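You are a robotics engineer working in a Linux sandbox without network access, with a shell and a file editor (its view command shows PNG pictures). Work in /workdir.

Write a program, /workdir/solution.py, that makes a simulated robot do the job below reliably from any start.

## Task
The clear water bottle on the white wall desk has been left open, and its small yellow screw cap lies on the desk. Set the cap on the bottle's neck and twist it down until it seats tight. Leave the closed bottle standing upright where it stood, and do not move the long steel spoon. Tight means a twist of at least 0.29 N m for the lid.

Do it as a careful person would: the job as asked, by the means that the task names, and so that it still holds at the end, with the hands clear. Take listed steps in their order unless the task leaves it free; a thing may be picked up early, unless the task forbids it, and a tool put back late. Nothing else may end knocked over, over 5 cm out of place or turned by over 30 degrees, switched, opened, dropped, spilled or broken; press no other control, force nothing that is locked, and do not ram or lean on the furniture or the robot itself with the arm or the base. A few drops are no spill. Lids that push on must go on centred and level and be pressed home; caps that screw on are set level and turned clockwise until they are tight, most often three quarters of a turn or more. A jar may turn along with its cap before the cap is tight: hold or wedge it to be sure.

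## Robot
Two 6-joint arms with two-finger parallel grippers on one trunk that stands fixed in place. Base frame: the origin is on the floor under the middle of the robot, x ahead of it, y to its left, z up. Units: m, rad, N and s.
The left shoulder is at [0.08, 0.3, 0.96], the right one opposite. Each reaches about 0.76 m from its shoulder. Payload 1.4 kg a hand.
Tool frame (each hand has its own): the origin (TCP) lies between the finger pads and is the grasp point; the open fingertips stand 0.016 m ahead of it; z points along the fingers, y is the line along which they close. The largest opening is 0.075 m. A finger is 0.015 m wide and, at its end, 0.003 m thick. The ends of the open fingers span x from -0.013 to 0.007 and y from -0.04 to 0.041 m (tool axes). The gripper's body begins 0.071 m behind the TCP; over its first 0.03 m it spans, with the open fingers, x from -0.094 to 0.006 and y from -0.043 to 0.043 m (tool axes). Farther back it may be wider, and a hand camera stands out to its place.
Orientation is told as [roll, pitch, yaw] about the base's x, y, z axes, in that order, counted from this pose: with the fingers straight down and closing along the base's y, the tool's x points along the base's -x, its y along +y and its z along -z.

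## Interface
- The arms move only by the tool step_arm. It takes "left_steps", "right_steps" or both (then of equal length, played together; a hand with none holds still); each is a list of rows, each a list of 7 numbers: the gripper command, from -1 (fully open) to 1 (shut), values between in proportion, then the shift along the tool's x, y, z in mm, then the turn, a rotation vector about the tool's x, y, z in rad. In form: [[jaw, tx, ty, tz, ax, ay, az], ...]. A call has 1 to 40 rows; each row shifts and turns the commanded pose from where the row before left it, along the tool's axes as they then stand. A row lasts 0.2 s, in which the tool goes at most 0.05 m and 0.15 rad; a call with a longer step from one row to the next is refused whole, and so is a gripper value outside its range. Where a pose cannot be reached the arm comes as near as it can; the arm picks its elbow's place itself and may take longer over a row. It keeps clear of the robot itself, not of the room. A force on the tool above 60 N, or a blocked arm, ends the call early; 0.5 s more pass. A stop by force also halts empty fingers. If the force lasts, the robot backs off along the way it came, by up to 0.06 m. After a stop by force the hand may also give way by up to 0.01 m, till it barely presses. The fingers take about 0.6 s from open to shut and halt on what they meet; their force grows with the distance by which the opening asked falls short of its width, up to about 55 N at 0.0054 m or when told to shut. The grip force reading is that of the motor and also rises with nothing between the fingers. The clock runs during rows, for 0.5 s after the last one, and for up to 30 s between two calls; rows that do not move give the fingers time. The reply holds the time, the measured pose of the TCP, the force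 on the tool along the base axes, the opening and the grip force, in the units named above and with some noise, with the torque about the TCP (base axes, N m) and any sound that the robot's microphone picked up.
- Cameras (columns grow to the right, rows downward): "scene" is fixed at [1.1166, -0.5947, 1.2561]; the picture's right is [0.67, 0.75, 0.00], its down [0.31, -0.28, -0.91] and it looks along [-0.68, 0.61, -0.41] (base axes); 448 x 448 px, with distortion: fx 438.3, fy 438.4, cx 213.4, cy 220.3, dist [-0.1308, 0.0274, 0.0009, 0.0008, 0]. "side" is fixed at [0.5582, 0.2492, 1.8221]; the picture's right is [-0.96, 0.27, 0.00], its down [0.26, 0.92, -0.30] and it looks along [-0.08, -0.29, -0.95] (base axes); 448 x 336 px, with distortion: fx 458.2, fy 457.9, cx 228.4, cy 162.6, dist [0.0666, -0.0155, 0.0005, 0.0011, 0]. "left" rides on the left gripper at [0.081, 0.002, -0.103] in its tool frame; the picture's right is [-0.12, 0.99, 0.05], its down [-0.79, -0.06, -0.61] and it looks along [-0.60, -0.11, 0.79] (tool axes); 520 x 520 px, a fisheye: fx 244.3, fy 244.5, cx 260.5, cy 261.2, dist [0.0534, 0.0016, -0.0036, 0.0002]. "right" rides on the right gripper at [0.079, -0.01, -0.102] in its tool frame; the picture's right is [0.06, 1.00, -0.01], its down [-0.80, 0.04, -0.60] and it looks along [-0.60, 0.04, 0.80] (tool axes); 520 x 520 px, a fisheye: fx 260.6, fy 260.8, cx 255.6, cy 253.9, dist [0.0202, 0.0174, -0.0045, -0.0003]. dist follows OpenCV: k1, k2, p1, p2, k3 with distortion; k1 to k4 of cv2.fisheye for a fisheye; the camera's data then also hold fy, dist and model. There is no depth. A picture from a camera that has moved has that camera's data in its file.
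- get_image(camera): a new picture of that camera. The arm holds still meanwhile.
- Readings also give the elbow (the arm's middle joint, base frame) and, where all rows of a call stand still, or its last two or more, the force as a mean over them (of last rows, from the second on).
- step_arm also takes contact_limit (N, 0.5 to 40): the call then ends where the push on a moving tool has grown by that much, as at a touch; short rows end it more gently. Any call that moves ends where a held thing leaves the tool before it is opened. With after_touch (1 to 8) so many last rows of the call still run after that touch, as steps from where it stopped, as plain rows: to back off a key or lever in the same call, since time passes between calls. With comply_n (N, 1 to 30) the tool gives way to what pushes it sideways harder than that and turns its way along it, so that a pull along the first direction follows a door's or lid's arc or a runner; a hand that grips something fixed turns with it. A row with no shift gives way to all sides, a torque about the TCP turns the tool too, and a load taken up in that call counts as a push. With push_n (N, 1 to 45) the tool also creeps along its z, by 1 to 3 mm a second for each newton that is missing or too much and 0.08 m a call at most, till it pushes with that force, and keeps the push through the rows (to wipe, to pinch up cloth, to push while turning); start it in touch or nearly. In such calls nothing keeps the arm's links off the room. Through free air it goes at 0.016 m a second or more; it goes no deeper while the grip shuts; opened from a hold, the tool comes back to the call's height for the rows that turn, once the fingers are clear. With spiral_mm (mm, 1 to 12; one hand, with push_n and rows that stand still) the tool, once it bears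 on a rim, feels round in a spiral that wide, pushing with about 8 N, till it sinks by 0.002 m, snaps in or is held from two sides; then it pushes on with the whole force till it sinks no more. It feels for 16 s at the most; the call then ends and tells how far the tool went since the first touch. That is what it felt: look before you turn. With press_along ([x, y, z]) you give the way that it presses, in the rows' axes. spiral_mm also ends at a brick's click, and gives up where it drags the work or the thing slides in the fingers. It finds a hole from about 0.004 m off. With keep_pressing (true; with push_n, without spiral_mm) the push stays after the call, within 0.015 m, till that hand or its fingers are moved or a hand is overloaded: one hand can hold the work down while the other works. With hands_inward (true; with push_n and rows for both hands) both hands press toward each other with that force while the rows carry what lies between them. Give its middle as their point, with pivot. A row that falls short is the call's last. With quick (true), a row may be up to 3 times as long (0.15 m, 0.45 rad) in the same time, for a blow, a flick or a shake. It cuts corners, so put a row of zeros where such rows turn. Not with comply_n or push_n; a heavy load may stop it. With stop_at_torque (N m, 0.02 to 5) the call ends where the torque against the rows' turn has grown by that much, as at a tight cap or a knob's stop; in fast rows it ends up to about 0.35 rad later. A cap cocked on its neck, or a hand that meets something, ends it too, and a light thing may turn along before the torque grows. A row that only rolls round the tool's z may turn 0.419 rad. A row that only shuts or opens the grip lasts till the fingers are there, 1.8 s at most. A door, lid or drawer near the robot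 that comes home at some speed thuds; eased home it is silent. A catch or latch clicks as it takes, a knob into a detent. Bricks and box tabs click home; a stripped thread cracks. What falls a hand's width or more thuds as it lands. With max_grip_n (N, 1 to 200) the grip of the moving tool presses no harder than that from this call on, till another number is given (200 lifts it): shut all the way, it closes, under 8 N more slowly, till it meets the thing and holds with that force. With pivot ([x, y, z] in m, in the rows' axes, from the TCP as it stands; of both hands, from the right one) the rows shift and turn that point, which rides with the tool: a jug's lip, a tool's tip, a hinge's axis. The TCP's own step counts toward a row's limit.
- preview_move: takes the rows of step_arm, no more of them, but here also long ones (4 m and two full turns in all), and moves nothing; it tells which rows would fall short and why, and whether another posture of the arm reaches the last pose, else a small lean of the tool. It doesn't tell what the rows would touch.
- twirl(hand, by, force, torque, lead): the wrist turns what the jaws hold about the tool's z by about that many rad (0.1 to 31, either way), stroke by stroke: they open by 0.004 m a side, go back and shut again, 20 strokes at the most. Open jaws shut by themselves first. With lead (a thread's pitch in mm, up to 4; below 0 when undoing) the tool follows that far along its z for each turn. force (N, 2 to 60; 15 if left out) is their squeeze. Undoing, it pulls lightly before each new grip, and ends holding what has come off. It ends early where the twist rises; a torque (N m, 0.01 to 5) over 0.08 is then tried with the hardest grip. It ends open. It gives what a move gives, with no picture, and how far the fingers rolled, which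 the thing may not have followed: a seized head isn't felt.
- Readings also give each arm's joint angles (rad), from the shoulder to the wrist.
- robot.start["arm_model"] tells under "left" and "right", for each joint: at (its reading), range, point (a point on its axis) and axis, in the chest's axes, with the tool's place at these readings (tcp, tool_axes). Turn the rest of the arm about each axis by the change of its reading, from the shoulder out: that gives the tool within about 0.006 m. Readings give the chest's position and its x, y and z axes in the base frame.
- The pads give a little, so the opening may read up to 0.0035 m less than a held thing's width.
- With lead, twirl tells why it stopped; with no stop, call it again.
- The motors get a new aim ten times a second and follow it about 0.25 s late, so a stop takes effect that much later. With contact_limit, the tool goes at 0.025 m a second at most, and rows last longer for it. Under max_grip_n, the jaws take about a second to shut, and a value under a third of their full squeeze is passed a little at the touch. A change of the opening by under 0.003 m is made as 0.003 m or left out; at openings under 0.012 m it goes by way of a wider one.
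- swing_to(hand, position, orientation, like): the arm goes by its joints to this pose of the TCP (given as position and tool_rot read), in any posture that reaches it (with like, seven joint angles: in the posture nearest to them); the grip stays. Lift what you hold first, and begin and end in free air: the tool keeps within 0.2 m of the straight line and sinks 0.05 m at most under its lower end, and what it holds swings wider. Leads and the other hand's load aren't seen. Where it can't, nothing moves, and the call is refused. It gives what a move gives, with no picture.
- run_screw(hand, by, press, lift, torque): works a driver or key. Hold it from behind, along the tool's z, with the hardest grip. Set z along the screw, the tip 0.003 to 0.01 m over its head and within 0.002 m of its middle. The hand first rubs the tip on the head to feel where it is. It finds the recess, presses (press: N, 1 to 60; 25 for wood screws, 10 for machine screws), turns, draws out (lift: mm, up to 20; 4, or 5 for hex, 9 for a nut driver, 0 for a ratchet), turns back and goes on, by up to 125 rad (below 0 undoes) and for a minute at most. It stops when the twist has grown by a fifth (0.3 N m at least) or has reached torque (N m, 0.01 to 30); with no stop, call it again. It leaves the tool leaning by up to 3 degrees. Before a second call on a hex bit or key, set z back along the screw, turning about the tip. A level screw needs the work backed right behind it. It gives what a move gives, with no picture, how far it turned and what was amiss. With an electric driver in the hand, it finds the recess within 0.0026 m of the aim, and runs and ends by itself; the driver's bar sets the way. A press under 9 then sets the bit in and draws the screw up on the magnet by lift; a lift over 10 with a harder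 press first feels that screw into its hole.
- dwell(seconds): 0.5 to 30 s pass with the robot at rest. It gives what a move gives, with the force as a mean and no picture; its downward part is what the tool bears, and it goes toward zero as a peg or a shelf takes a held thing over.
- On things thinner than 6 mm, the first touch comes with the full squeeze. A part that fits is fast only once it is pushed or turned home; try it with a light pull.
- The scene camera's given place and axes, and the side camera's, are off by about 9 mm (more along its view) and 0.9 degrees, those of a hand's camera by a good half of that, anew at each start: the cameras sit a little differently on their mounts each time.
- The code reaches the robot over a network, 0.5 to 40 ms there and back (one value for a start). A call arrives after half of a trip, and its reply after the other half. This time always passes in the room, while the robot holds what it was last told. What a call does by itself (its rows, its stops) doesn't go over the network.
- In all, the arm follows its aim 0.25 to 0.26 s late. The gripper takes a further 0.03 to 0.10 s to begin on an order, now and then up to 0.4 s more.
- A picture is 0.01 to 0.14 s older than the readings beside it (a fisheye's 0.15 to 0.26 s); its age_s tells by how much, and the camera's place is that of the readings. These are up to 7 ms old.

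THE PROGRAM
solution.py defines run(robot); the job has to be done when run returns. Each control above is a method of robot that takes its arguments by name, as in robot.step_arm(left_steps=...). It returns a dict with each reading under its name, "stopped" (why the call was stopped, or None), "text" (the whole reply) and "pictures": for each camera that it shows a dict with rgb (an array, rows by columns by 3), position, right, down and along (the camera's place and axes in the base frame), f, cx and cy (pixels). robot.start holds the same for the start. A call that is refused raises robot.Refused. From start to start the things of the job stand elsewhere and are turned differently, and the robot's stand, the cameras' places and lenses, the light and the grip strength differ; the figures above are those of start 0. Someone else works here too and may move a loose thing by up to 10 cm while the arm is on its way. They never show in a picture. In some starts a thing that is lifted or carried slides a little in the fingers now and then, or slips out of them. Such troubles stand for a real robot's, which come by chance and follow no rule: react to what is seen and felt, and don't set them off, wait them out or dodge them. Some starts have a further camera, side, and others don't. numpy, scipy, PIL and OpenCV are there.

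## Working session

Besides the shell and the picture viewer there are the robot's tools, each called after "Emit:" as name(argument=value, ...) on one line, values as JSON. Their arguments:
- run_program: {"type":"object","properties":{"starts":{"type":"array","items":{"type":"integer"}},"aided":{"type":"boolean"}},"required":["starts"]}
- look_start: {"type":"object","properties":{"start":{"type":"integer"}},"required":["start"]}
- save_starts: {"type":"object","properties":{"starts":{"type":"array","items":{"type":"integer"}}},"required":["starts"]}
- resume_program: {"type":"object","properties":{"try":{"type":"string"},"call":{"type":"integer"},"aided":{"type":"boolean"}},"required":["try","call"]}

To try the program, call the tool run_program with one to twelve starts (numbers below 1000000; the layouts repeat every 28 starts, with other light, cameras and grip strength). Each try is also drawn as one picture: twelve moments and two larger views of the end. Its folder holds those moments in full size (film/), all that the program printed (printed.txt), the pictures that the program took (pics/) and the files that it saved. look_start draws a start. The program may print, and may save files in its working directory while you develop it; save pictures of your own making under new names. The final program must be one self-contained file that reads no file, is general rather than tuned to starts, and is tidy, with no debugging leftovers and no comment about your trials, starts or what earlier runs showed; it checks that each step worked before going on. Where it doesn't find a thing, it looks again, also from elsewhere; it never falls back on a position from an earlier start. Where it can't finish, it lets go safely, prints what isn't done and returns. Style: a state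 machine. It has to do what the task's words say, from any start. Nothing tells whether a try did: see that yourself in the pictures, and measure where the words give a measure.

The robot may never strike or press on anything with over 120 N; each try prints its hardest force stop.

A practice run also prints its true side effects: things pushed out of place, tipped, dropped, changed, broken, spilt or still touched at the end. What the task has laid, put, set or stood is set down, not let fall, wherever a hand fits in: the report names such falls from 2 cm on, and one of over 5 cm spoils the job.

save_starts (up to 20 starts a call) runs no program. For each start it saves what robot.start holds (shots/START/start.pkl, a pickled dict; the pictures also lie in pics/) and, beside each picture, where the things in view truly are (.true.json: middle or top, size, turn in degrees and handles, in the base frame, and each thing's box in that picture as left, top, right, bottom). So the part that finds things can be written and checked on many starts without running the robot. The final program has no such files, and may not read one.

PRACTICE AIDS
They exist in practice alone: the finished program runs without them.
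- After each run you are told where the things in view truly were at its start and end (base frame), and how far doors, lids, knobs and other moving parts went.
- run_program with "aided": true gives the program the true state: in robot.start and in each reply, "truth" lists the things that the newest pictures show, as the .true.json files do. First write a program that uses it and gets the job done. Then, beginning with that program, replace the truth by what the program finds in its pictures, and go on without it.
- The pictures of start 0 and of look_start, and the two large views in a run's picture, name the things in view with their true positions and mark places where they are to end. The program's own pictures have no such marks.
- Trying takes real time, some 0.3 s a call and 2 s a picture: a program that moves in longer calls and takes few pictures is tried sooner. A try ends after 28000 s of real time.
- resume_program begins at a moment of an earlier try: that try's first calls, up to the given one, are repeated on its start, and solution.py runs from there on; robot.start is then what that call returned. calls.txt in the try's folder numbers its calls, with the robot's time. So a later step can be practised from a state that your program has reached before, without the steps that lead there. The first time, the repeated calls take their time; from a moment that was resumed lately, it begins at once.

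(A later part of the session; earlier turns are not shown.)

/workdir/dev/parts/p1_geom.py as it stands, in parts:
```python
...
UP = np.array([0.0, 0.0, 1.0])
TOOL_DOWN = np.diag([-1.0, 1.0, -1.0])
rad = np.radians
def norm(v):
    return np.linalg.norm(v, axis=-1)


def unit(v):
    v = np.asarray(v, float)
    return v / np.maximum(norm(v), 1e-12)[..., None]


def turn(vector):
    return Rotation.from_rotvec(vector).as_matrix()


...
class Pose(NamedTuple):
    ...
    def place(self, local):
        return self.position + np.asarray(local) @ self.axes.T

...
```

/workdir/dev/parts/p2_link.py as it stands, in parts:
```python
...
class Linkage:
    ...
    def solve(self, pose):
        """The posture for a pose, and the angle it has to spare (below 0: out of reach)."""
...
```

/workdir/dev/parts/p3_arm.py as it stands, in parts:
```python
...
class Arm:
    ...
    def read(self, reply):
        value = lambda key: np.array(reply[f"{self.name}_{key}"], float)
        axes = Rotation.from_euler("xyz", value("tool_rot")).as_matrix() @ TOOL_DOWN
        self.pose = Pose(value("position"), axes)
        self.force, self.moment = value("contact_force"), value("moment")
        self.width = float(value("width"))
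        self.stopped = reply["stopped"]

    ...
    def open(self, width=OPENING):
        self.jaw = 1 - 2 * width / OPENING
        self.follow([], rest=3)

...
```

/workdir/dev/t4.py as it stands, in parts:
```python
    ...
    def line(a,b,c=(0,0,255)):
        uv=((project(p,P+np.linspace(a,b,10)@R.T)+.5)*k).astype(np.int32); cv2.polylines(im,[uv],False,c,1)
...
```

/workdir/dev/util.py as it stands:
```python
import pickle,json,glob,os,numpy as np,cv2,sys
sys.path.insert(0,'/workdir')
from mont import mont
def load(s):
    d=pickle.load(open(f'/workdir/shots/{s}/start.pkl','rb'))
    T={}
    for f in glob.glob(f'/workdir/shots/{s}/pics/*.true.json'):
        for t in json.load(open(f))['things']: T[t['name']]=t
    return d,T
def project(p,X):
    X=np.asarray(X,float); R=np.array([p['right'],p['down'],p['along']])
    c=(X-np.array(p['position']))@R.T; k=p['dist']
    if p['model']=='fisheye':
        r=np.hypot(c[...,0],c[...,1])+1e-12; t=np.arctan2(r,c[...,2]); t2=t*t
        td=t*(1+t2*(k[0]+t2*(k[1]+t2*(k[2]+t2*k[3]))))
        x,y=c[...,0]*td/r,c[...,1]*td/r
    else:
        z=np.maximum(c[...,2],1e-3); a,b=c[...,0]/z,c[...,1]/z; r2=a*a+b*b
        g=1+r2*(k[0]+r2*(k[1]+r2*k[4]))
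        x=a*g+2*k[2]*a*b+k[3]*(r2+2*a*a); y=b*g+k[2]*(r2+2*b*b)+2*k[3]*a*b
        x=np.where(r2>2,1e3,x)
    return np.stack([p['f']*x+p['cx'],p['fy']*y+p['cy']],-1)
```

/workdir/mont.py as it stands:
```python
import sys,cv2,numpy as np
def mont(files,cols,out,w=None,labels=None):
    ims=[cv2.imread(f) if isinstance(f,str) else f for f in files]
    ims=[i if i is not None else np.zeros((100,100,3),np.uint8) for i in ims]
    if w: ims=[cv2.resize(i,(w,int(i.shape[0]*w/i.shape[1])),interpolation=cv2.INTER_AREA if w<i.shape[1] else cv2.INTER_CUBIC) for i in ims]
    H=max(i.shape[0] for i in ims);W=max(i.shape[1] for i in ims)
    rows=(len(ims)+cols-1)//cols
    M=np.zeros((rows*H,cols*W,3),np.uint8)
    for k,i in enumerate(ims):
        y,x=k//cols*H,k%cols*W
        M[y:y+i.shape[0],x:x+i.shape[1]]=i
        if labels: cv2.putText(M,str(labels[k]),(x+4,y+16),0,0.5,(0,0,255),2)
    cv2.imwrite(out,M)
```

Emit:
run_program(starts=[0,2,5,9,11,12,19,20,22,23,24,27], aided=true)

```text
start 0: the program ran to its end; ended at 30 s after 22 calls; force stops 0; side effects: none; picture: runs/004_start0/film.png
truly, at the start (base frame, m): water bottle middle [0.511, 0.193, 0.843], turned 108.0 degrees; long spoon middle [0.779, -0.141, 0.739], turned 29.0 degrees; lid middle [0.656, 0.016, 0.743], turned -51.0 degrees
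truly, at the end (base frame, m): water bottle middle [0.511, 0.193, 0.843], turned 108.0 degrees; long spoon middle [0.779, -0.141, 0.739], turned 29.0 degrees; lid middle [0.656, 0.016, 0.743], turned -51.0 degrees
surveyN 0.4139358399812203
surveyF 0.4497239865525069
far 0.3614835960372633
over 0.31751110638760816
over2 0.38416936149037784
over3 0.4376315739064376
pre 1.118595747499783
away 0.3912712007691397
Ffar 0.9541876898084065
Fnear 0.9262427852615597

start 2: the program ran to its end; ended at 30 s after 22 calls; force stops 0; side effects: none; picture: runs/004_start2/film.png
truly, at the start (base frame, m): water bottle middle [0.525, 0.261, 0.841], turned -39.0 degrees; long spoon middle [0.771, -0.002, 0.737], turned 38.0 degrees; lid middle [0.623, 0.132, 0.741], turned -42.0 degrees
truly, at the end (base frame, m): water bottle middle [0.525, 0.261, 0.841], turned -39.0 degrees; long spoon middle [0.771, -0.002, 0.737], turned 38.0 degrees; lid middle [0.623, 0.132, 0.741], turned -42.0 degrees
surveyN 0.4154740647156083
surveyF 0.4502407134757751
far 0.3674504545991941
over 0.3180014523428665
over2 0.3859113820318649
over3 0.4397318848673606
pre 1.1265275002580988
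away 0.3928407642488281
Ffar 1.2322940872984558
Fnear 1.080824735527169

start 5: the program ran to its end; ended at 29 s after 22 calls; force stops 0; side effects: none; picture: runs/004_start5/film.png
truly, at the start (base frame, m): water bottle middle [0.505, 0.233, 0.851], turned 64.0 degrees; long spoon middle [0.733, 0.01, 0.747], turned 40.0 degrees; lid middle [0.581, 0.14, 0.751], turned -40.0 degrees
truly, at the end (base frame, m): water bottle middle [0.505, 0.233, 0.851], turned 64.0 degrees; long spoon middle [0.733, 0.01, 0.747], turned 40.0 degrees; lid middle [0.581, 0.14, 0.751], turned -40.0 degrees
surveyN 0.41549802894950827
surveyF 0.44966549480789264
far 0.29297200869253004
over 0.2536411719699947
over2 0.32832551513913666
over3 0.37616567705397586
pre 1.0918901939587367
away 0.39267343884059236
Ffar 1.0877911218594474
Fnear 1.0156033753175155

start 9: the program ran to its end; ended at 32 s after 22 calls; force stops 0; side effects: none; picture: runs/004_start9/film.png
truly, at the start (base frame, m): water bottle middle [0.65, 0.102, 0.842], turned 87.0 degrees; long spoon middle [0.699, -0.117, 0.737], turned 30.0 degrees; lid middle [0.572, 0.037, 0.742], turned -50.0 degrees; earthenware pot middle [0.816, -0.197, 0.773], turned 1.0 degrees
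truly, at the end (base frame, m): water bottle middle [0.65, 0.102, 0.842], turned 87.0 degrees; long spoon middle [0.699, -0.117, 0.737], turned 30.0 degrees; lid middle [0.572, 0.037, 0.742], turned -50.0 degrees; earthenware pot middle [0.816, -0.197, 0.773], turned 1.0 degrees; clear tub middle [0.961, -0.019, 0.753], turned -56.0 degrees
surveyN 0.4142597617780368
surveyF 0.4498613368564559
far 0.9804737871978148
over 0.40445832984403296
over2 0.2924249421799128
over3 0.6676500629064566
pre 1.0368932547557277
away 0.3914755920088977
Ffar 1.1614746972344503
Fnear 1.0414935570669153

start 11: the program ran to its end; ended at 29 s after 22 calls; force stops 0; side effects: none; picture: runs/004_start11/film.png
truly, at the start (base frame, m): water bottle middle [0.462, 0.267, 0.838], turned 13.0 degrees; long spoon middle [0.763, -0.031, 0.734], turned 35.0 degrees; lid middle [0.622, 0.111, 0.738], turned -45.0 degrees
truly, at the end (base frame, m): water bottle middle [0.462, 0.267, 0.838], turned 13.0 degrees; long spoon middle [0.763, -0.031, 0.734], turned 35.0 degrees; lid middle [0.622, 0.111, 0.738], turned -45.0 degrees
surveyN 0.4147001174897378
surveyF 0.44955592408266654
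far 0.3853011326647615
over 0.4229465661010039
over2 0.4756595765640723
over3 0.5171235726655738
pre 0.9663052287681113
away 0.39187078036653555
Ffar 1.0632160977889953
Fnear 0.9780798619451896

start 12: the program ran to its end; ended at 29 s after 22 calls; force stops 0; side effects: none; picture: runs/004_start12/film.png
truly, at the start (base frame, m): water bottle middle [0.49, 0.156, 0.839], turned 65.0 degrees; long spoon middle [0.783, -0.051, 0.735], turned 35.0 degrees; lid middle [0.643, 0.091, 0.739], turned -45.0 degrees
truly, at the end (base frame, m): water bottle middle [0.49, 0.156, 0.839], turned 65.0 degrees; long spoon middle [0.783, -0.051, 0.735], turned 35.0 degrees; lid middle [0.643, 0.091, 0.739], turned -45.0 degrees
surveyN 0.41525748529602
surveyF 0.45011147348312175
far 0.3412348072908671
over 0.30341188253422335
over2 0.37533605127346514
over3 0.4222701111539726
pre 1.1385480937927097
away 0.39231165650899746
Ffar 0.7729836772120993
Fnear 0.8183246117813912

start 19: the program ran to its end; ended at 31 s after 22 calls; force stops 0; side effects: none; picture: runs/004_start19/film.png
truly, at the start (base frame, m): water bottle middle [0.509, 0.021, 0.844], turned 135.0 degrees; long spoon middle [0.711, -0.161, 0.739], turned 28.0 degrees; lid middle [0.589, -0.003, 0.744], turned -52.0 degrees; earthenware pot middle [0.817, -0.3, 0.775], turned -64.0 degrees
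truly, at the end (base frame, m): water bottle middle [0.509, 0.021, 0.844], turned 135.0 degrees; long spoon middle [0.711, -0.161, 0.739], turned 28.0 degrees; lid middle [0.589, -0.003, 0.744], turned -52.0 degrees
surveyN 0.41458015897666356
surveyF 0.4496060814527856
far 0.5467972582249516
over 0.4466354893592195
over2 0.4845236833674227
over3 0.5758600768524671
pre 1.0590240532826107
away 0.3918858460136998
Ffar 0.5155096119324218
Fnear 0.5912525941161086

start 20: the program ran to its end; ended at 30 s after 22 calls; force stops 0; side effects: none; picture: runs/004_start20/film.png
truly, at the start (base frame, m): water bottle middle [0.568, 0.261, 0.853], turned 100.0 degrees; long spoon middle [0.736, -0.099, 0.748], turned 32.0 degrees; lid middle [0.604, 0.051, 0.753], turned -48.0 degrees
truly, at the end (base frame, m): water bottle middle [0.568, 0.261, 0.853], turned 100.0 degrees; long spoon middle [0.736, -0.099, 0.748], turned 32.0 degrees; lid middle [0.604, 0.051, 0.753], turned -48.0 degrees
surveyN 0.4146143586841422
surveyF 0.44978221824839415
far 0.4781181498109828
over 0.3991876890116537
over2 0.44327142722579116
over3 0.5255746877266658
pre 1.0473933756381704
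away 0.39183787109146295
Ffar 1.4068939671099416
Fnear 1.1619830972705274

start 22: the program ran to its end; ended at 30 s after 22 calls; force stops 0; side effects: none; picture: runs/004_start22/film.png
truly, at the start (base frame, m): water bottle middle [0.525, 0.261, 0.843], turned 29.0 degrees; long spoon middle [0.736, 0.015, 0.739], turned 42.0 degrees; lid middle [0.581, 0.14, 0.743], turned -38.0 degrees
truly, at the end (base frame, m): water bottle middle [0.525, 0.261, 0.843], turned 29.0 degrees; long spoon middle [0.736, 0.015, 0.739], turned 42.0 degrees; lid middle [0.581, 0.14, 0.743], turned -38.0 degrees; clear tub middle [0.865, 0.182, 0.754], turned -56.0 degrees
surveyN 0.4143961817936599
surveyF 0.4497014270052031
far 0.357896867987036
over 0.3074406297527055
over2 0.37629136512382977
over3 0.4300603749484908
pre 1.1178458301688807
away 0.3915062232504971
Ffar 1.2364654638709387
Fnear 1.0866625284037457

start 23: the program ran to its end; ended at 34 s after 22 calls; force stops 0; side effects: none; picture: runs/004_start23/film.png
truly, at the start (base frame, m): water bottle middle [0.733, 0.126, 0.847], turned 29.0 degrees; long spoon middle [0.796, -0.081, 0.743], turned 33.0 degrees; lid middle [0.662, 0.067, 0.747], turned -47.0 degrees
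truly, at the end (base frame, m): water bottle middle [0.733, 0.126, 0.847], turned 29.0 degrees; long spoon middle [0.796, -0.081, 0.743], turned 33.0 degrees; lid middle [0.662, 0.067, 0.747], turned -47.0 degrees; clear tub middle [0.958, 0.084, 0.758], turned 3.0 degrees; earthenware pot middle [0.967, -0.177, 0.778], turned -43.0 degrees
surveyN 0.41543379463011587
surveyF 0.45041158073826537
far 1.2434972203425025
over 0.43211895560315217
over2 0.09085947870033229
over3 0.5272590306107028
pre 1.070165155618646
away 0.3928362848341225
Ffar 1.3869543017289756
Fnear 1.0604449984316946

start 24: the program ran to its end; ended at 30 s after 22 calls; force stops 0; side effects: none; picture: runs/004_start24/film.png
truly, at the start (base frame, m): water bottle middle [0.488, -0.135, 0.848], turned -40.0 degrees; long spoon middle [0.487, -0.551, 0.743], turned -9.0 degrees; lid middle [0.483, -0.351, 0.748], turned -89.0 degrees; earthenware pot middle [0.51, -0.69, 0.779], turned -117.0 degrees; clear tub middle [0.715, -0.571, 0.759], turned -76.0 degrees
truly, at the end (base frame, m): water bottle middle [0.488, -0.135, 0.848], turned -40.0 degrees; long spoon middle [0.487, -0.551, 0.743], turned -9.0 degrees; lid middle [0.483, -0.351, 0.748], turned -89.0 degrees
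surveyN 0.4153894747639768
surveyF 0.45059862047417165
far 0.3476350199271494
over 0.3110630340309559
over2 0.3765232280941573
over3 0.4293145297820624
pre 1.1018110755275528
away 0.3925650570286445
Ffar 0.7300168475216484
Fnear 0.8171447578168821

start 27: the program ran to its end; ended at 31 s after 22 calls; force stops 0; side effects: none; picture: runs/004_start27/film.png
truly, at the start (base frame, m): water bottle middle [0.456, 0.11, 0.853], turned -51.0 degrees; long spoon middle [0.69, -0.082, 0.749], turned 36.0 degrees; lid middle [0.548, 0.058, 0.753], turned -44.0 degrees
truly, at the end (base frame, m): water bottle middle [0.456, 0.11, 0.853], turned -51.0 degrees; long spoon middle [0.69, -0.082, 0.749], turned 36.0 degrees; lid middle [0.548, 0.058, 0.753], turned -44.0 degrees
surveyN 0.4142768079091226
surveyF 0.44838119086233164
far 0.29601423360758594
over 0.2772660591248455
over2 0.3460530037016101
over3 0.3919310197298571
pre 1.083353390361919
away 0.3914292969986559
Ffar 0.60043699140502
Fnear 0.6763562477300469
```

```bash
cd /workdir
cat >> dev/util.py <<'E'
def logs(run):
    out={}
    for f in glob.glob(f'/workdir/runs/{run:03d}_start*/log.pkl'):
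        out[int(f.split('_start')[1].split('/')[0])]=pickle.load(open(f,'rb'))
    return dict(sorted(out.items()))
def pics(log):
    start,L=log; last=start
    for tag,name,kw,rep in L:
        if name=='get_image': yield tag,kw['camera'],rep['pictures'][kw['camera']],last,rep
        elif 'left_position' in rep: last=rep
E
cd dev; python3 -c "
from util import *
D=logs(4)
for tag,o in (('surveyN','m1'),('over','m2')):
    mont([p['rgb'][::-1,::-1,::-1] for s in D for t,c,p,_,_ in pics(D[s]) if t==tag],4,f'../{o}.png',w=440,labels=list(D))
"
```

```text
(no output)
```

View /workdir/m1.png

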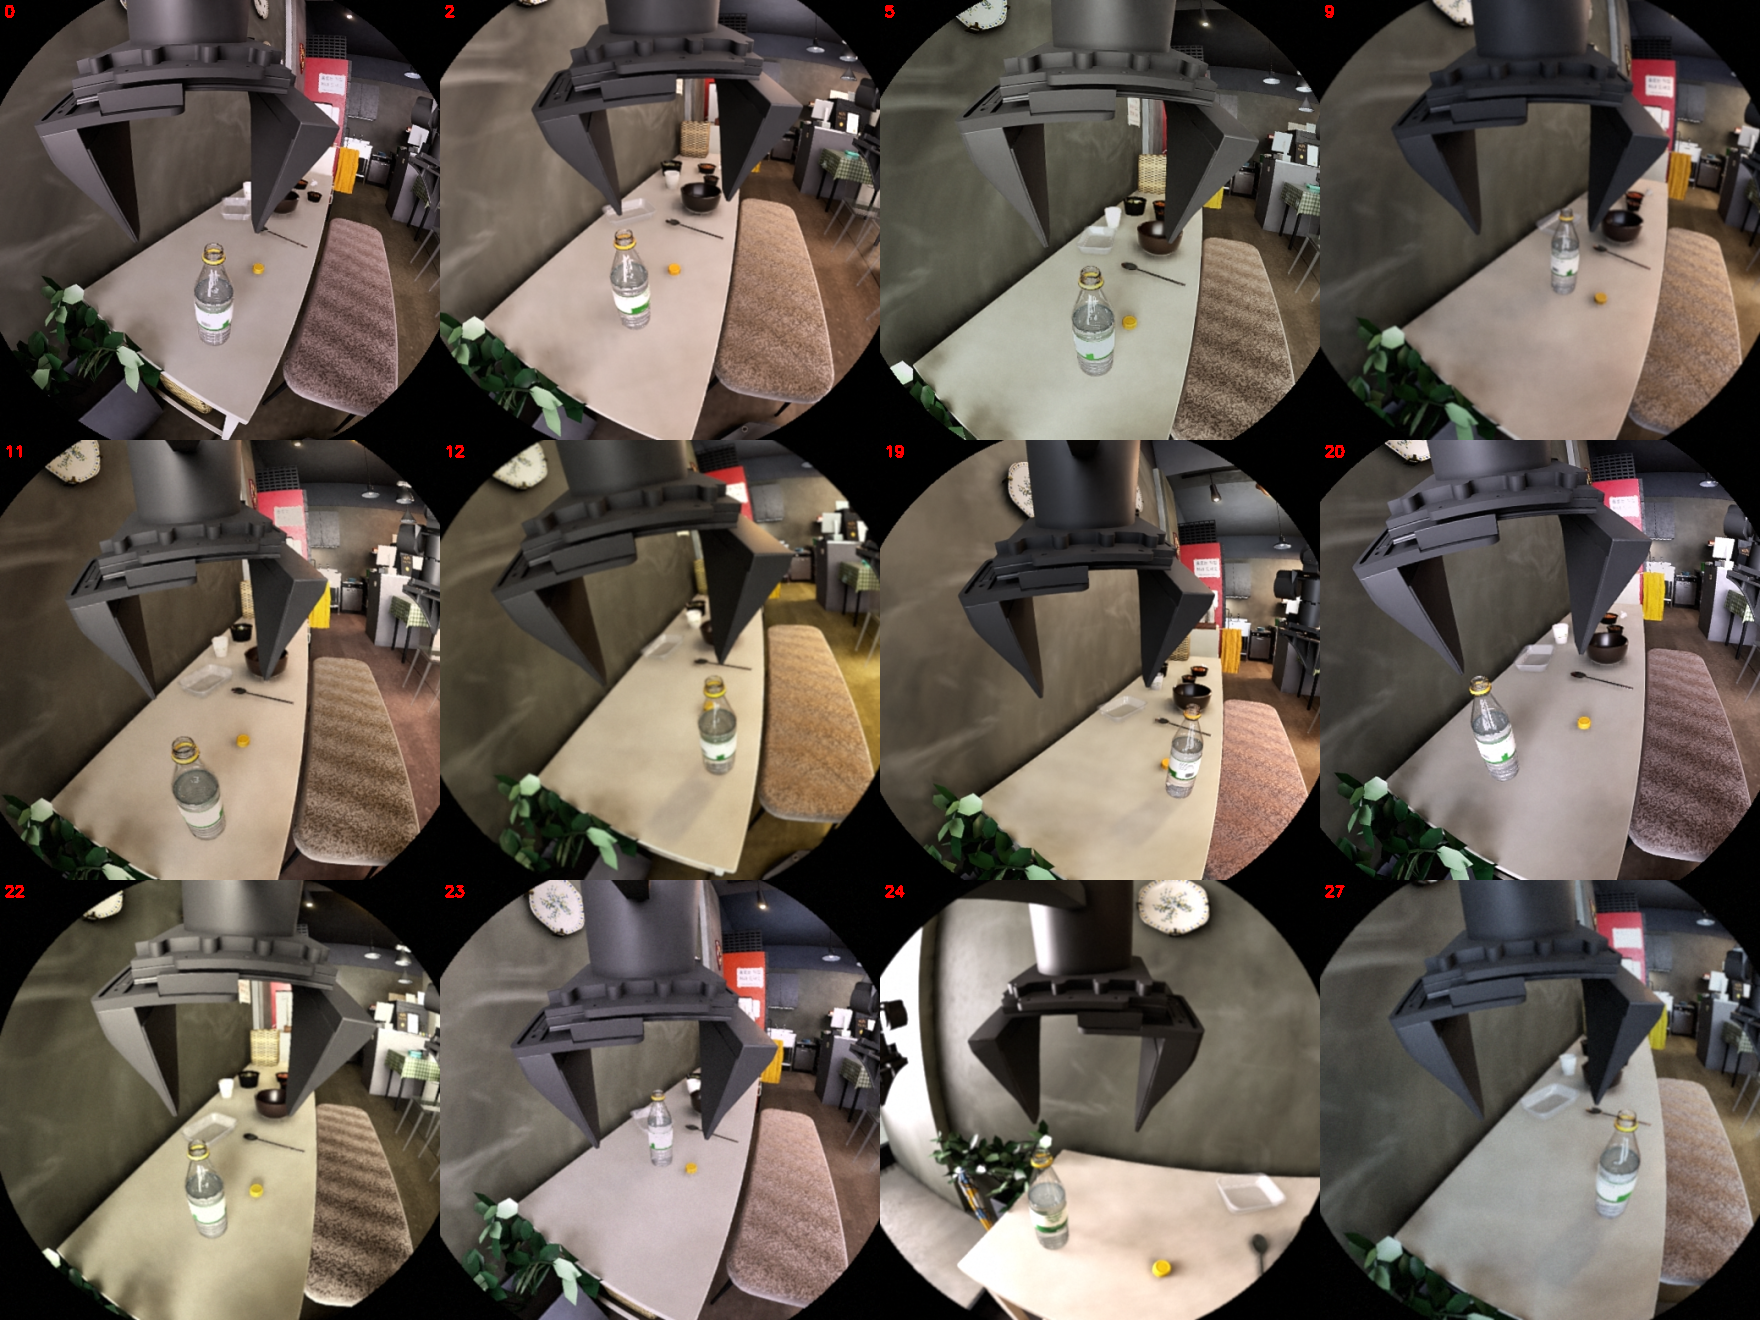

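```bash
cd /workdir/dev; cat > t6.py <<'E'
from util import *
D=logs(4); ims=[]
for s in (0,9,12,19,24,27):
    T={t['name']:t for t in D[s][0]['truth']}; B=np.array(T['water bottle']['centre'])
    for t,c,p,_,_ in pics(D[s]):
        if t=='over':
            f=p['rgb'].astype(np.float32); R,G,Bl=f[...,0],f[...,1],f[...,2]
            y=(np.minimum(R,G*1.25)-Bl); g=G-np.maximum(R,Bl)
            m=project(p,B+[0,0,0.035]).astype(int)
            sl=(slice(max(0,m[1]-85),max(0,m[1]-85)+190),slice(m[0]-50,m[0]+50))
            v=lambda a:cv2.resize(a[sl][::-1,::-1],None,fx=3.2,fy=3.2,interpolation=cv2.INTER_CUBIC)
            ims.append(np.vstack([v(p['rgb'][...,::-1]),v(np.clip(np.dstack([y*0,g*5+60,y*1.3]),0,255).astype(np.uint8))]))
mont(ims,6,'../m1.png')
E
python3 t6.py
```

```text
(no output)
```

View /workdir/m1.png

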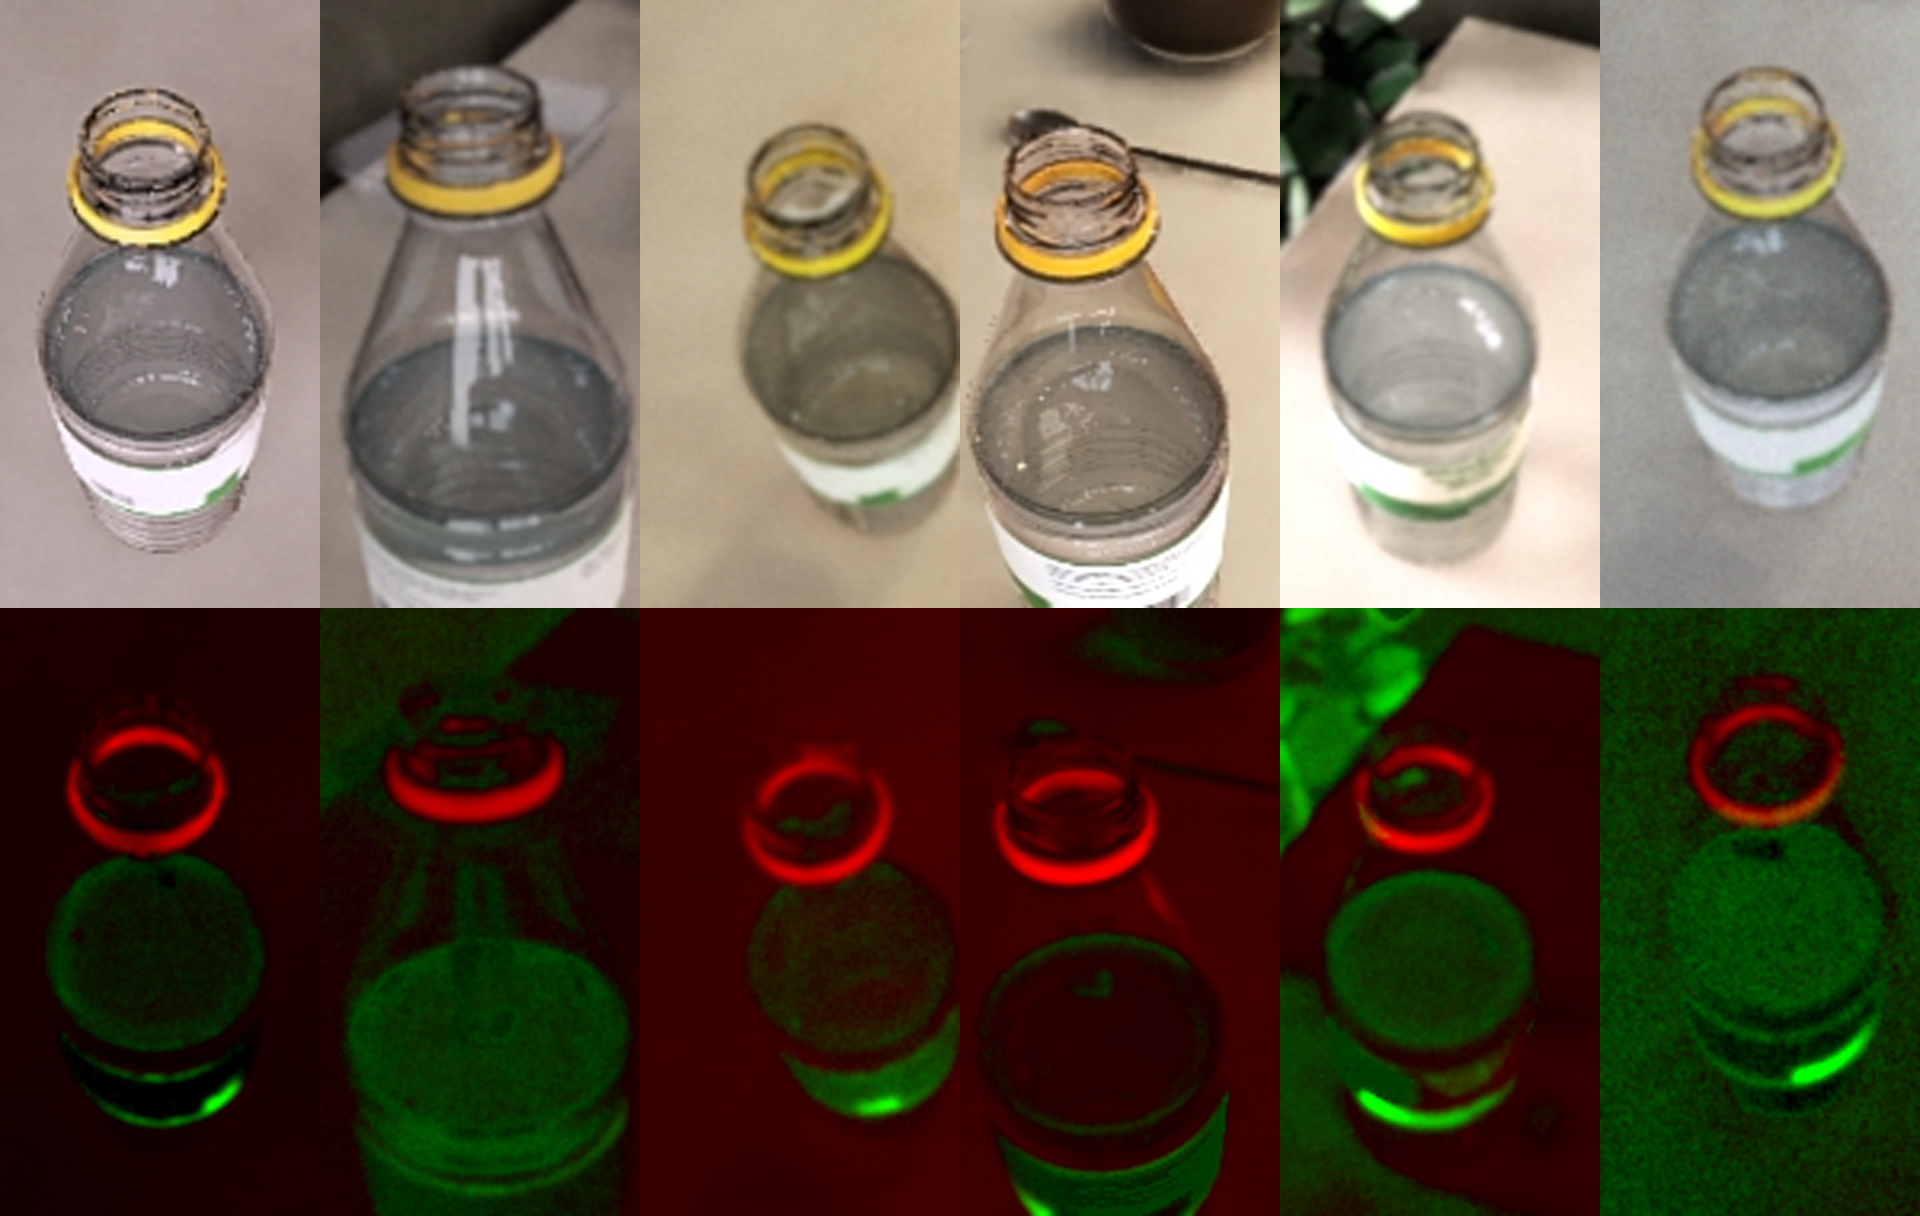

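```bash
cd /workdir/dev; cat > parts/p4_camera.py <<'E'


# ---------------------------------------------------------------- pictures

class Picture:
    """A picture with its camera. `shift` corrects the camera's place."""

    def __init__(self, data, shift=np.zeros(3)):
        self.rgb = np.asarray(data["rgb"], np.float32)
        self.position = np.array(data["position"]) + shift
        self.axes = Rotation.from_matrix(np.array([data["right"], data["down"], data["along"]]).T).as_matrix()
        self.focal = np.array([data["f"], data.get("fy", data["f"])])
        self.middle = np.array([data["cx"], data["cy"]])
        self.fisheye = data.get("model") == "fisheye"
        self.dist = np.array(data.get("dist", np.zeros(5)), float)
        red, green, blue = np.moveaxis(self.rgb, -1, 0)
        self.grey = (red + green + blue) / 3
        self.yellow = (red + green) / 2 - blue
        self.green = green - (red + blue) / 2

    def project(self, points):
        x, y, z = np.moveaxis((np.asarray(points) - self.position) @ self.axes, -1, 0)
        k = self.dist
        if self.fisheye:
            off = np.hypot(x, y) + 1e-12
            angle = np.arctan2(off, z)
            gain = angle * np.polyval([*k[3::-1], 1], np.minimum(angle, 1.5) ** 2) / off
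            flat = x * gain, y * gain
        else:
            x, y = x / np.maximum(z, 1e-3), y / np.maximum(z, 1e-3)
            rr = np.minimum(x * x + y * y, 2.0)
            gain = np.polyval([k[4], k[1], k[0], 1], rr)
            flat = (x * gain + 2 * k[2] * x * y + k[3] * (rr + 2 * x * x),
                    y * gain + 2 * k[3] * x * y + k[2] * (rr + 2 * y * y))
        return np.stack(flat, -1) * self.focal + self.middle

    def rays(self, pixels):
        flat = ((np.asarray(pixels, float) - self.middle) / self.focal).reshape(-1, 1, 2)
        undistort = cv2.fisheye.undistortPoints if self.fisheye else cv2.undistortPoints
        flat = undistort(flat, np.eye(3), self.dist).reshape(np.shape(pixels))
        return unit(np.concatenate([flat, np.ones_like(flat[..., :1])], -1)) @ self.axes.T

    def shows(self, pixels, border=2):
        inside = np.all((pixels > border) & (pixels < np.array(self.grey.shape[::-1]) - 1 - border), -1)
        return inside & (norm((pixels - self.middle) / self.focal) < 1.12)

    def scale(self, point):
        """Pixels per metre at a point."""
        return self.focal[0] / norm(point - self.position)

    def contour(self, points, tangents, inside):
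        """Pixels of contour points and the normals there, which point away from `inside`."""
        pixels = self.project(points)
        normals = unit(self.project(points + 1e-4 * tangents) - pixels)[..., ::-1] * [1, -1]
        flip = np.sum(normals * (pixels - self.project(inside)), -1) < 0
        return pixels, np.where(flip[..., None], -normals, normals)


def sample(image, pixels):
    return ndimage.map_coordinates(image, [pixels[..., 1], pixels[..., 0]], order=1, mode="nearest")


def blur(image, sigma):
    return cv2.GaussianBlur(image, (0, 0), sigma)


class Fit(NamedTuple):
    point: np.ndarray
    share: float        # of the outline that lies on an edge
    contrast: float     # how fast the picture falls across those edges, per pixel


def fit_outline(picture, image, outline, guess, reaches, faint=3.0):
    """Shifts a known outline until it lies where `image` falls from inside to outside.

    outline(point) gives the outline's points, their tangents and points inside it.
    """
    point = np.array(guess, float)
    for reach in reaches:
        points, tangents, inside = outline(point)
        pixels, normals = picture.contour(points, tangents, inside)
        steps = np.arange(-reach, reach + 0.01, 0.25)
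        probes = pixels[:, None] + steps[:, None] * normals[:, None]
        fall = (sample(image, probes - 0.75 * normals[:, None]) - sample(image, probes + 0.75 * normals[:, None])) / 1.5
        fall = ndimage.gaussian_filter1d(fall, 1.5, axis=1, mode="nearest")
        best = np.argmax(fall * np.exp(-0.5 * (steps / reach) ** 2), axis=1)
        contrast = fall[np.arange(len(best)), best]
        near = np.abs(steps - steps[best, None]) <= 1.0
        peak = np.maximum(fall - 0.8 * contrast[:, None], 0) * near + 1e-9
        offsets = (peak @ steps) / peak.sum(1)
        usable = picture.shows(pixels) & (contrast > faint)
        if usable.sum() < 8:
            return Fit(point, 0.0, 0.0)
        slopes = np.stack([np.sum((picture.project(points + 1e-4 * e) - pixels) * normals, -1) * 1e4
                           for e in np.eye(3)], -1)
        trust = usable * np.minimum(contrast / np.median(contrast[usable]), 1)
        shift = np.zeros(3)
        for spread in np.array([1.0, 0.5, 0.25, 0.25]) * reach:
            weights = trust / (1 + ((offsets - slopes @ shift) / spread) ** 2) ** 2
            weighted = slopes.T * weights
            shift = np.linalg.solve(weighted @ slopes + np.eye(3) / 0.01 ** 2, weighted @ offsets)
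        point += shift
    good = usable & (np.abs(offsets - slopes @ shift) < 0.8)
    return Fit(point, good.mean(), np.median(contrast[good]) if good.any() else 0.0)


def puck_outline(eye, radius, height, axis=UP, arc=np.pi, hidden=None):
    """The outline of a short cylinder about its middle, up to `arc` to either side of its front."""
    def outline(middle):
        sight = eye - middle
        front = unit(sight - axis * (sight @ axis))
        side = np.cross(axis, front)
        angles = np.linspace(-arc, arc, 61)[:, None]
        outward = np.cos(angles) * front + np.sin(angles) * side
        points, tangents = [], []
        for end in (-1, 1):
            keep = (outward @ sight > radius) != (end * (sight @ axis) > height / 2)
            points.append(middle + radius * outward[keep] + end * height / 2 * axis)
            tangents.append(np.cross(axis, outward[keep]))
        graze = np.arccos(min(radius / (sight @ front), 1.0))
        rises = np.linspace(-0.3, 0.3, 6)[:, None] * height
        for angle in (-graze, graze):
            points.append(middle + radius * (np.cos(angle) * front + np.sin(angle) * side) + rises * axis)
            tangents.append(np.tile(axis, (len(rises), 1)))
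        points, tangents = np.concatenate(points), np.concatenate(tangents)
        keep = np.ones(len(points), bool) if hidden is None else ~hidden(points)
        return points[keep], tangents[keep], middle
    return outline


def seek_outline(picture, image, outline, guess, radius, depths=(1.0,)):
    """Where, within `radius` pixels of a guess, the outline fits best: a start for fit_outline."""
    sight = guess - picture.position
    right = unit(np.cross(sight, picture.axes[:, 1]))
    across = np.stack([right, unit(np.cross(sight, right))]) / picture.scale(guess)
    steps = np.arange(-radius, radius + 0.1, max(1.0, radius / 20))
    grid = np.stack(np.meshgrid(steps, steps), -1).reshape(-1, 2)
    best = -np.inf, guess
    for depth in depths:
        middle = picture.position + sight * depth
        pixels, normals = picture.contour(*outline(middle))
        middles = middle + depth * grid @ across
        probes = pixels + (picture.project(middles) - picture.project(middle))[:, None]
        fall = sample(image, probes - 1.2 * normals) - sample(image, probes + 1.2 * normals)
        scores = np.tanh(fall / 40).mean(1)
        best = max(best, (scores.max(), middles[scores.argmax()]), key=lambda pair: pair[0])
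    return best[1]
E
cat > lib.py <<'E'
from util import *
import glob
for _f in sorted(glob.glob('/workdir/dev/parts/p*.py')): exec(compile(open(_f).read(),_f,'exec'))
def draw(P,pts,im,k,col=(0,0,255)):
    for u in P.project(pts).reshape(-1,3-1): cv2.circle(im,tuple(np.round((u+.5)*k-.5).astype(int)),1,col,-1)
def big(P,k): return cv2.resize(P.rgb[...,::-1].astype(np.uint8),None,fx=k,fy=k,interpolation=cv2.INTER_CUBIC)
def crop(im,c,w,h,flip=True):
    im=cv2.copyMakeBorder(im,h,h,w,w,0); x,y=np.clip(np.round(c).astype(int),0,[im.shape[1]-2*w,im.shape[0]-2*h])
    o=im[y+h-h//2:y+h+h//2,x+w-w//2:x+w+w//2]
    return np.ascontiguousarray(o[::-1,::-1] if flip else o)
def toolpose(rep,h): return Pose(np.array(rep[h+'_position']),Rotation.from_euler('xyz',rep[h+'_tool_rot']).as_matrix()@TOOL_DOWN)
E
cat > t7.py <<'E'
from lib import *
D=logs(4); ims=[]
for s in (0,5,11,19,22,24):
    T={t['name']:t for t in D[s][0]['truth']}; B=np.array(T['water bottle']['centre'])
    for t,c,p,_,_ in pics(D[s]):
        if t=='pre':
            P=Picture(p); o=puck_outline(P.position,0.016,0.0045,arc=rad(115))
            g=seek_outline(P,P.yellow,o,B+[0,0,0.09],50,(0.85,0.92,1,1.08))
            f=fit_outline(P,P.yellow,o,g,(4,3,2,2)); print(s,((f.point-B)*1e3).round(1),f[1:])
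            sight=P.position-f.point; fr=unit(sight*[1,1,0]); side=np.cross(UP,fr)
            # meridian view, and strip along the near side
            zs=np.arange(0.03,-0.21,-0.00025); xs=np.arange(-0.04,0.04,0.00025)
            X=f.point+zs[:,None,None]*UP+xs[None,:,None]*side
            if True:
                rr=np.interp(zs,[-0.06,-0.008,-0.004,0.003,0.004],[0.032,0.0135,0.016,0.016,0.0125])
                X=X+np.sqrt(np.maximum(rr[:,None]**2-xs[None]**2,0))[...,None]*fr
            uv=P.project(X).astype(np.float32); im=cv2.remap(P.rgb[...,::-1].astype(np.uint8),uv[...,0],uv[...,1],cv2.INTER_CUBIC)
            for z in range(-200,30,10):
                y=int((0.03-z/1e3)/0.00025); cv2.line(im,(0,y),(14,y),(0,0,255)); cv2.putText(im,str(z),(14,y+4),0,0.35,(0,0,255))
            for x in(-0.032,0.032): cv2.line(im,(int((x+.04)/.00025),0),(int((x+.04)/.00025),999),(255,0,0))
            ims.append(im)
mont(ims,6,'../m1.png')
E
python3 t7.py
```

```text
0 [ -4.4   1.4 105.5] (np.float64(0.958904109589041), np.float32(32.33805))
5 [-3. -3. 93.] (np.float64(0.9726027397260274), np.float32(20.689991))
11 [ 10.7  -1.6 105.7] (np.float64(0.958904109589041), np.float32(29.343685))
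19 [ 9.   4.4 78.7] (np.float64(0.9315068493150684), np.float32(40.427967))
22 [-5.7  0.5 88.3] (np.float64(0.684931506849315), np.float32(24.621883))
24 [10.8  6.8 87.8] (np.float64(0.863013698630137), np.float32(34.039143))
```

View /workdir/m1.png

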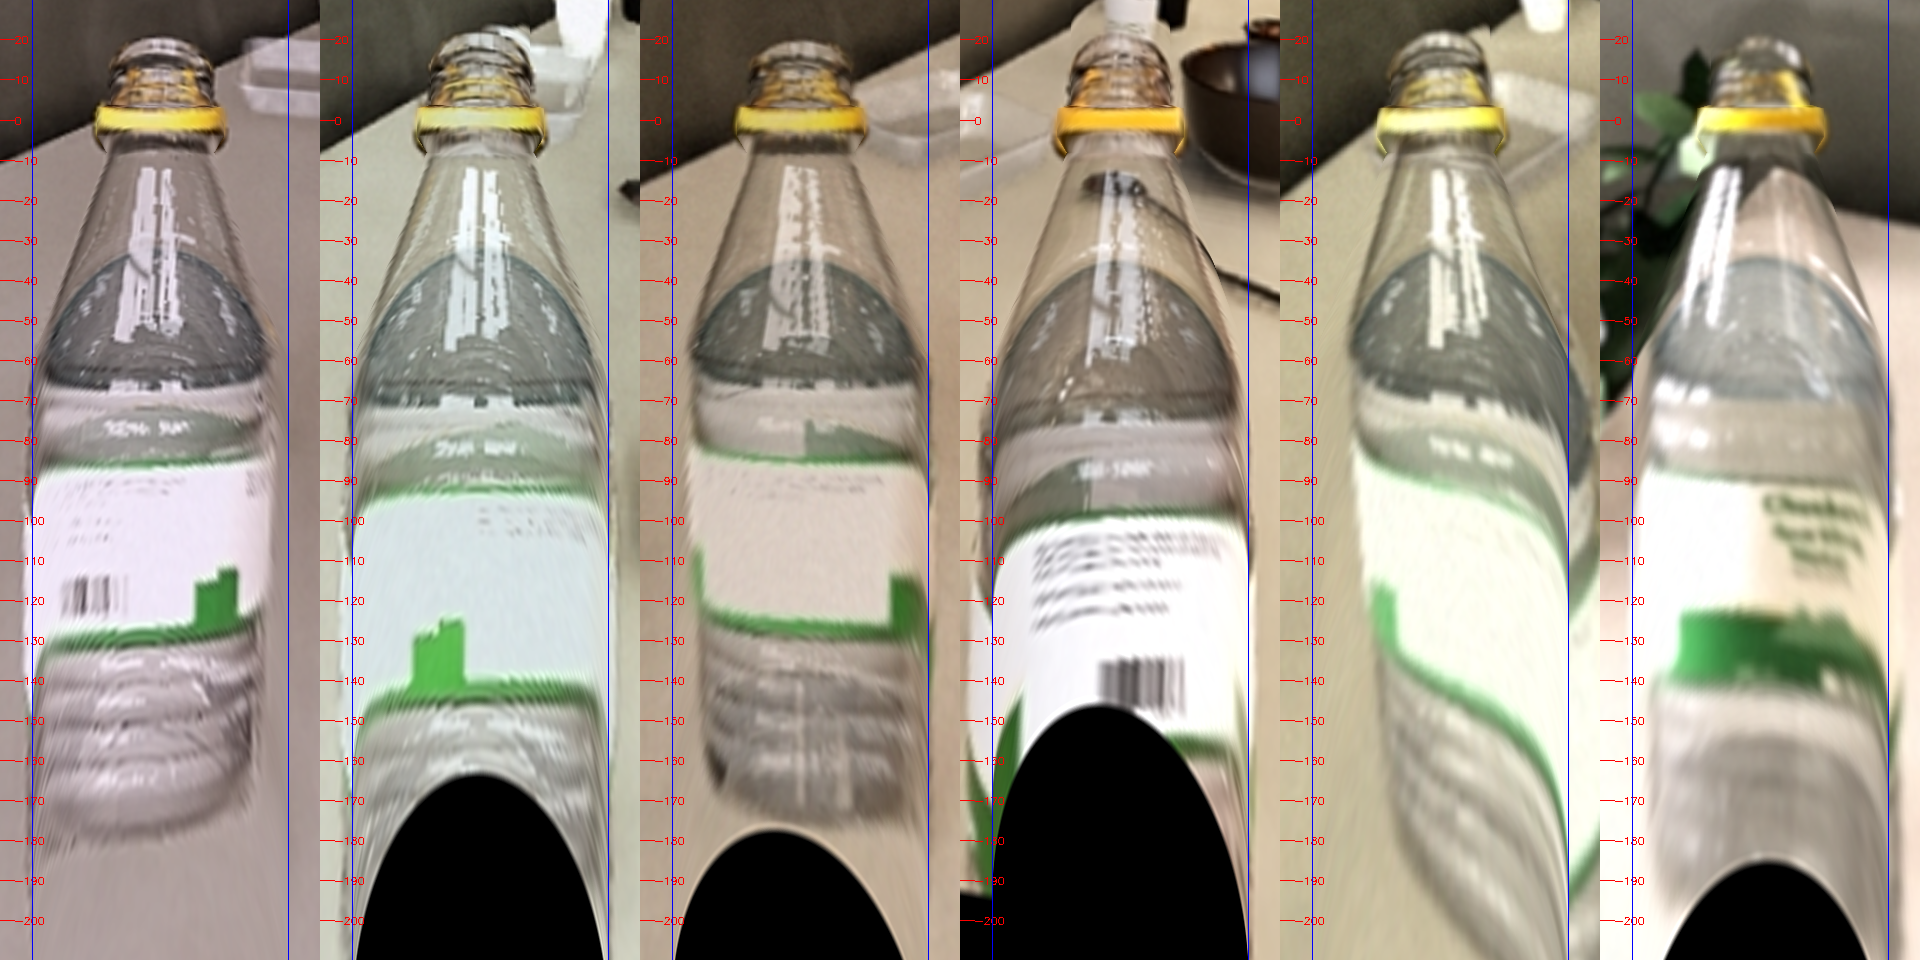

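```bash
cd /workdir/dev; cat > parts/p5_things.py <<'E'


# ------------------------------------------------------- the bottle and cap

CAP_RADIUS, CAP_HEIGHT = 0.016, 0.013
RING_RADIUS, RING_HEIGHT = 0.016, 0.0045    # the yellow band left on the neck
BODY_RADIUS = 0.032
# heights along the bottle, from the middle of the ring
MOUTH, WATER, LABEL_TOP, LABEL_FOOT, FOOT = 0.0145, -0.070, -0.090, -0.140, -0.1985
WATER_RADIUS = 0.031


def ring_outline(eye, axis=UP, hidden=None):
    return puck_outline(eye, RING_RADIUS, RING_HEIGHT, axis, rad(115), hidden)


def label_match(picture, ring, axis, tilts):
    """For each tilt of a bottle about its ring: how well label and water match the picture, up to 1."""
    sight = picture.position - ring
    front = unit(sight - axis * (sight @ axis))
    side = np.cross(axis, front)
    graze = np.arccos(min(BODY_RADIUS / (sight @ front), 0.9))
    rotations = turn(tilts).transpose(0, 2, 1)

    def across(points, tangents, inside, *images):
        points, tangents, inside = (np.atleast_2d(v) @ rotations for v in (points, tangents, inside))
        pixels, normals = picture.contour(ring + points, tangents, ring + inside)
        seen = picture.shows(pixels)
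        return [seen * (sample(image, pixels - normals) - sample(image, pixels + normals)) for image in images]

    def circle(height, radius, arc, inward):
        angles = np.linspace(-arc, arc, 19)[:, None]
        outward = np.cos(angles) * front + np.sin(angles) * side
        points = radius * outward + height * axis
        return points, np.cross(axis, outward), points + 0.005 * inward * axis if inward else height * axis

    top, = across(*circle(LABEL_TOP, BODY_RADIUS, 0.9 * graze, -1), picture.grey)
    foot, = across(*circle(LABEL_FOOT, BODY_RADIUS, 0.9 * graze, 1), picture.green)
    water, = across(*circle(WATER, WATER_RADIUS, 1.2 * graze, 0), picture.grey)
    spine = np.tile(np.linspace(LABEL_TOP, LABEL_FOOT, 10), 2)[:, None] * axis
    flank = BODY_RADIUS * (np.cos(graze) * front + np.repeat([[-1], [1]], 10, 0) * np.sin(graze) * side)
    flanks, = across(spine + flank, np.tile(axis, (20, 1)), spine, picture.grey)
    return (np.tanh(top / 40).mean(1) + np.tanh(foot / 12).mean(1)
            + 0.7 * np.tanh(-water / 40).mean(1) + np.tanh(np.abs(flanks) / 40).mean(1)) / 3.7


def fit_axis(picture, ring, axis=UP, span=rad(10)):
    """The bottle's axis through a known ring, and how well it matches."""
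    for count in (12, 4, 3):
        steps = np.linspace(-span, span, 2 * count + 1)
        tilts = np.stack(np.meshgrid(steps, steps, [0.0]), -1).reshape(-1, 3)
        match = label_match(picture, ring, axis, tilts)
        axis = turn(tilts[match.argmax()]) @ axis
        span = 1.3 * span / count
    return axis, match.max()
E
cat > t8.py <<'E'
from lib import *
import time
D=logs(4); data=[]
for s in D:
    T={t['name']:t for t in D[s][0]['truth']}; B=np.array(T['water bottle']['centre']); out=f'{s:2d} '
    for t,c,p,_,_ in pics(D[s]):
        if t in('far','over','over2','over3','pre','Ffar','Fnear'):
            P=Picture(p); o=ring_outline(P.position)
            g=seek_outline(P,P.yellow,o,B+[0,0,0.092],45,(0.85,0.92,1,1.08))
            f=fit_outline(P,P.yellow,o,g,(4,3,2,2))
            a,m=fit_axis(P,f.point)
            f=fit_outline(P,P.yellow,ring_outline(P.position,a),f.point,(2,2))
            a,m=fit_axis(P,f.point,a,rad(3))
            out+=f'|{f.share:.2f} {np.degrees(a[0]):5.1f} {np.degrees(a[1]):5.1f} {m:.2f}'
            data.append((s,t,P,f,a,m,B))
    print(out)
pickle.dump([(s,t,f.point,a,f.share,m) for s,t,P,f,a,m,B in data],open('/tmp/fits.pkl','wb'))
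E
time python3 t8.py
```

```text
 0 |1.00  -3.3   0.0 0.74|1.00  -2.1   0.0 0.72|0.96  -2.8  -0.3 0.83|1.00  -1.8   0.4 0.71|0.99  -1.9  -0.4 0.84|0.92  -1.2  -2.0 0.64|0.84   3.9   5.9 0.24
 2 |1.00  -1.9  -4.2 0.69|1.00  -0.8  -4.3 0.70|0.99  -0.5  -4.6 0.70|0.96  -0.9  -4.1 0.72|0.99   0.1  -3.6 0.82|0.60  13.2  14.6 0.45|1.00   4.9   4.0 0.31
 5 |0.96   0.8   0.9 0.66|0.95   1.3   1.0 0.62|0.97   0.9   0.9 0.62|0.89   2.2   0.7 0.71|1.00   1.7  -0.7 0.78|0.96  -0.4  -3.3 0.62|0.71   3.1  -0.3 0.39
 9 |0.97   1.8   1.5 0.67|1.00   2.1   1.6 0.47|1.00   3.5   0.3 0.43|0.97   1.8   1.9 0.56|0.97   2.1   1.5 0.65|0.81  10.3   5.3 0.46|0.73   4.3   0.7 0.69
11 |0.96  -4.3   0.5 0.69|1.00  -3.6   0.6 0.74|0.99  -3.1   0.3 0.80|0.99  -3.4   0.8 0.74|0.99  -3.3   1.1 0.81|0.97  -1.0  -4.5 0.69|0.73   6.4  13.1 0.25
12 |1.00  -0.4   5.5 0.59|0.95   0.0   5.0 0.57|0.95   0.7   4.5 0.57|0.99  -0.2   5.5 0.63|0.96   0.6   4.8 0.68|0.99   0.7  -1.4 0.63|1.00   8.2   5.1 0.22
19 |0.99   4.0  -3.0 0.81|0.97   4.4  -3.5 0.65|0.96   4.2  -3.7 0.52|0.99   4.4  -3.6 0.70|0.99   4.8  -3.8 0.67|0.81   5.3   1.8 0.59|0.75  -1.3  -4.2 0.35
20 |1.00  -0.4  -1.2 0.78|1.00   0.9  -1.3 0.77|1.00   0.8  -1.4 0.82|1.00   0.6  -1.2 0.78|0.96   1.3  -0.9 0.84|0.93   1.3  -2.0 0.63|0.92   6.9   4.9 0.30
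22 |1.00   1.3   3.3 0.69|0.95   2.2   3.4 0.68|0.99   3.2   3.2 0.66|0.97   1.8   3.5 0.67|0.99   2.3   4.0 0.80|0.71  -6.5  -7.7 0.31|0.85   2.1   6.6 0.26
23 |0.96  -1.7   1.2 0.34|0.93  -1.6   0.2 0.05|0.30   6.9  -6.6 0.05|0.73  -2.0   2.1 0.14|0.97  -1.7   1.0 0.47|1.00   0.2  -2.0 0.67|0.88   5.9   1.9 0.34
24 |0.97  -0.8   0.6 0.60|0.99   1.1   1.5 0.58|0.88   1.1   1.0 0.51|1.00   1.6   1.1 0.55|0.90  -0.3   1.4 0.58|0.81  -1.1   0.6 0.59|0.71   2.3  -4.1 0.39
27 |0.99  -3.4   2.7 0.61|0.99  -2.8   2.4 0.65|0.99  -2.6   2.3 0.54|1.00  -3.0   2.5 0.71|0.99  -2.3   2.5 0.75|0.73  10.7   7.2 0.51|0.96   4.3   2.8 0.22
real	0m6.964s
user	0m6.285s
sys	0m0.863s
```

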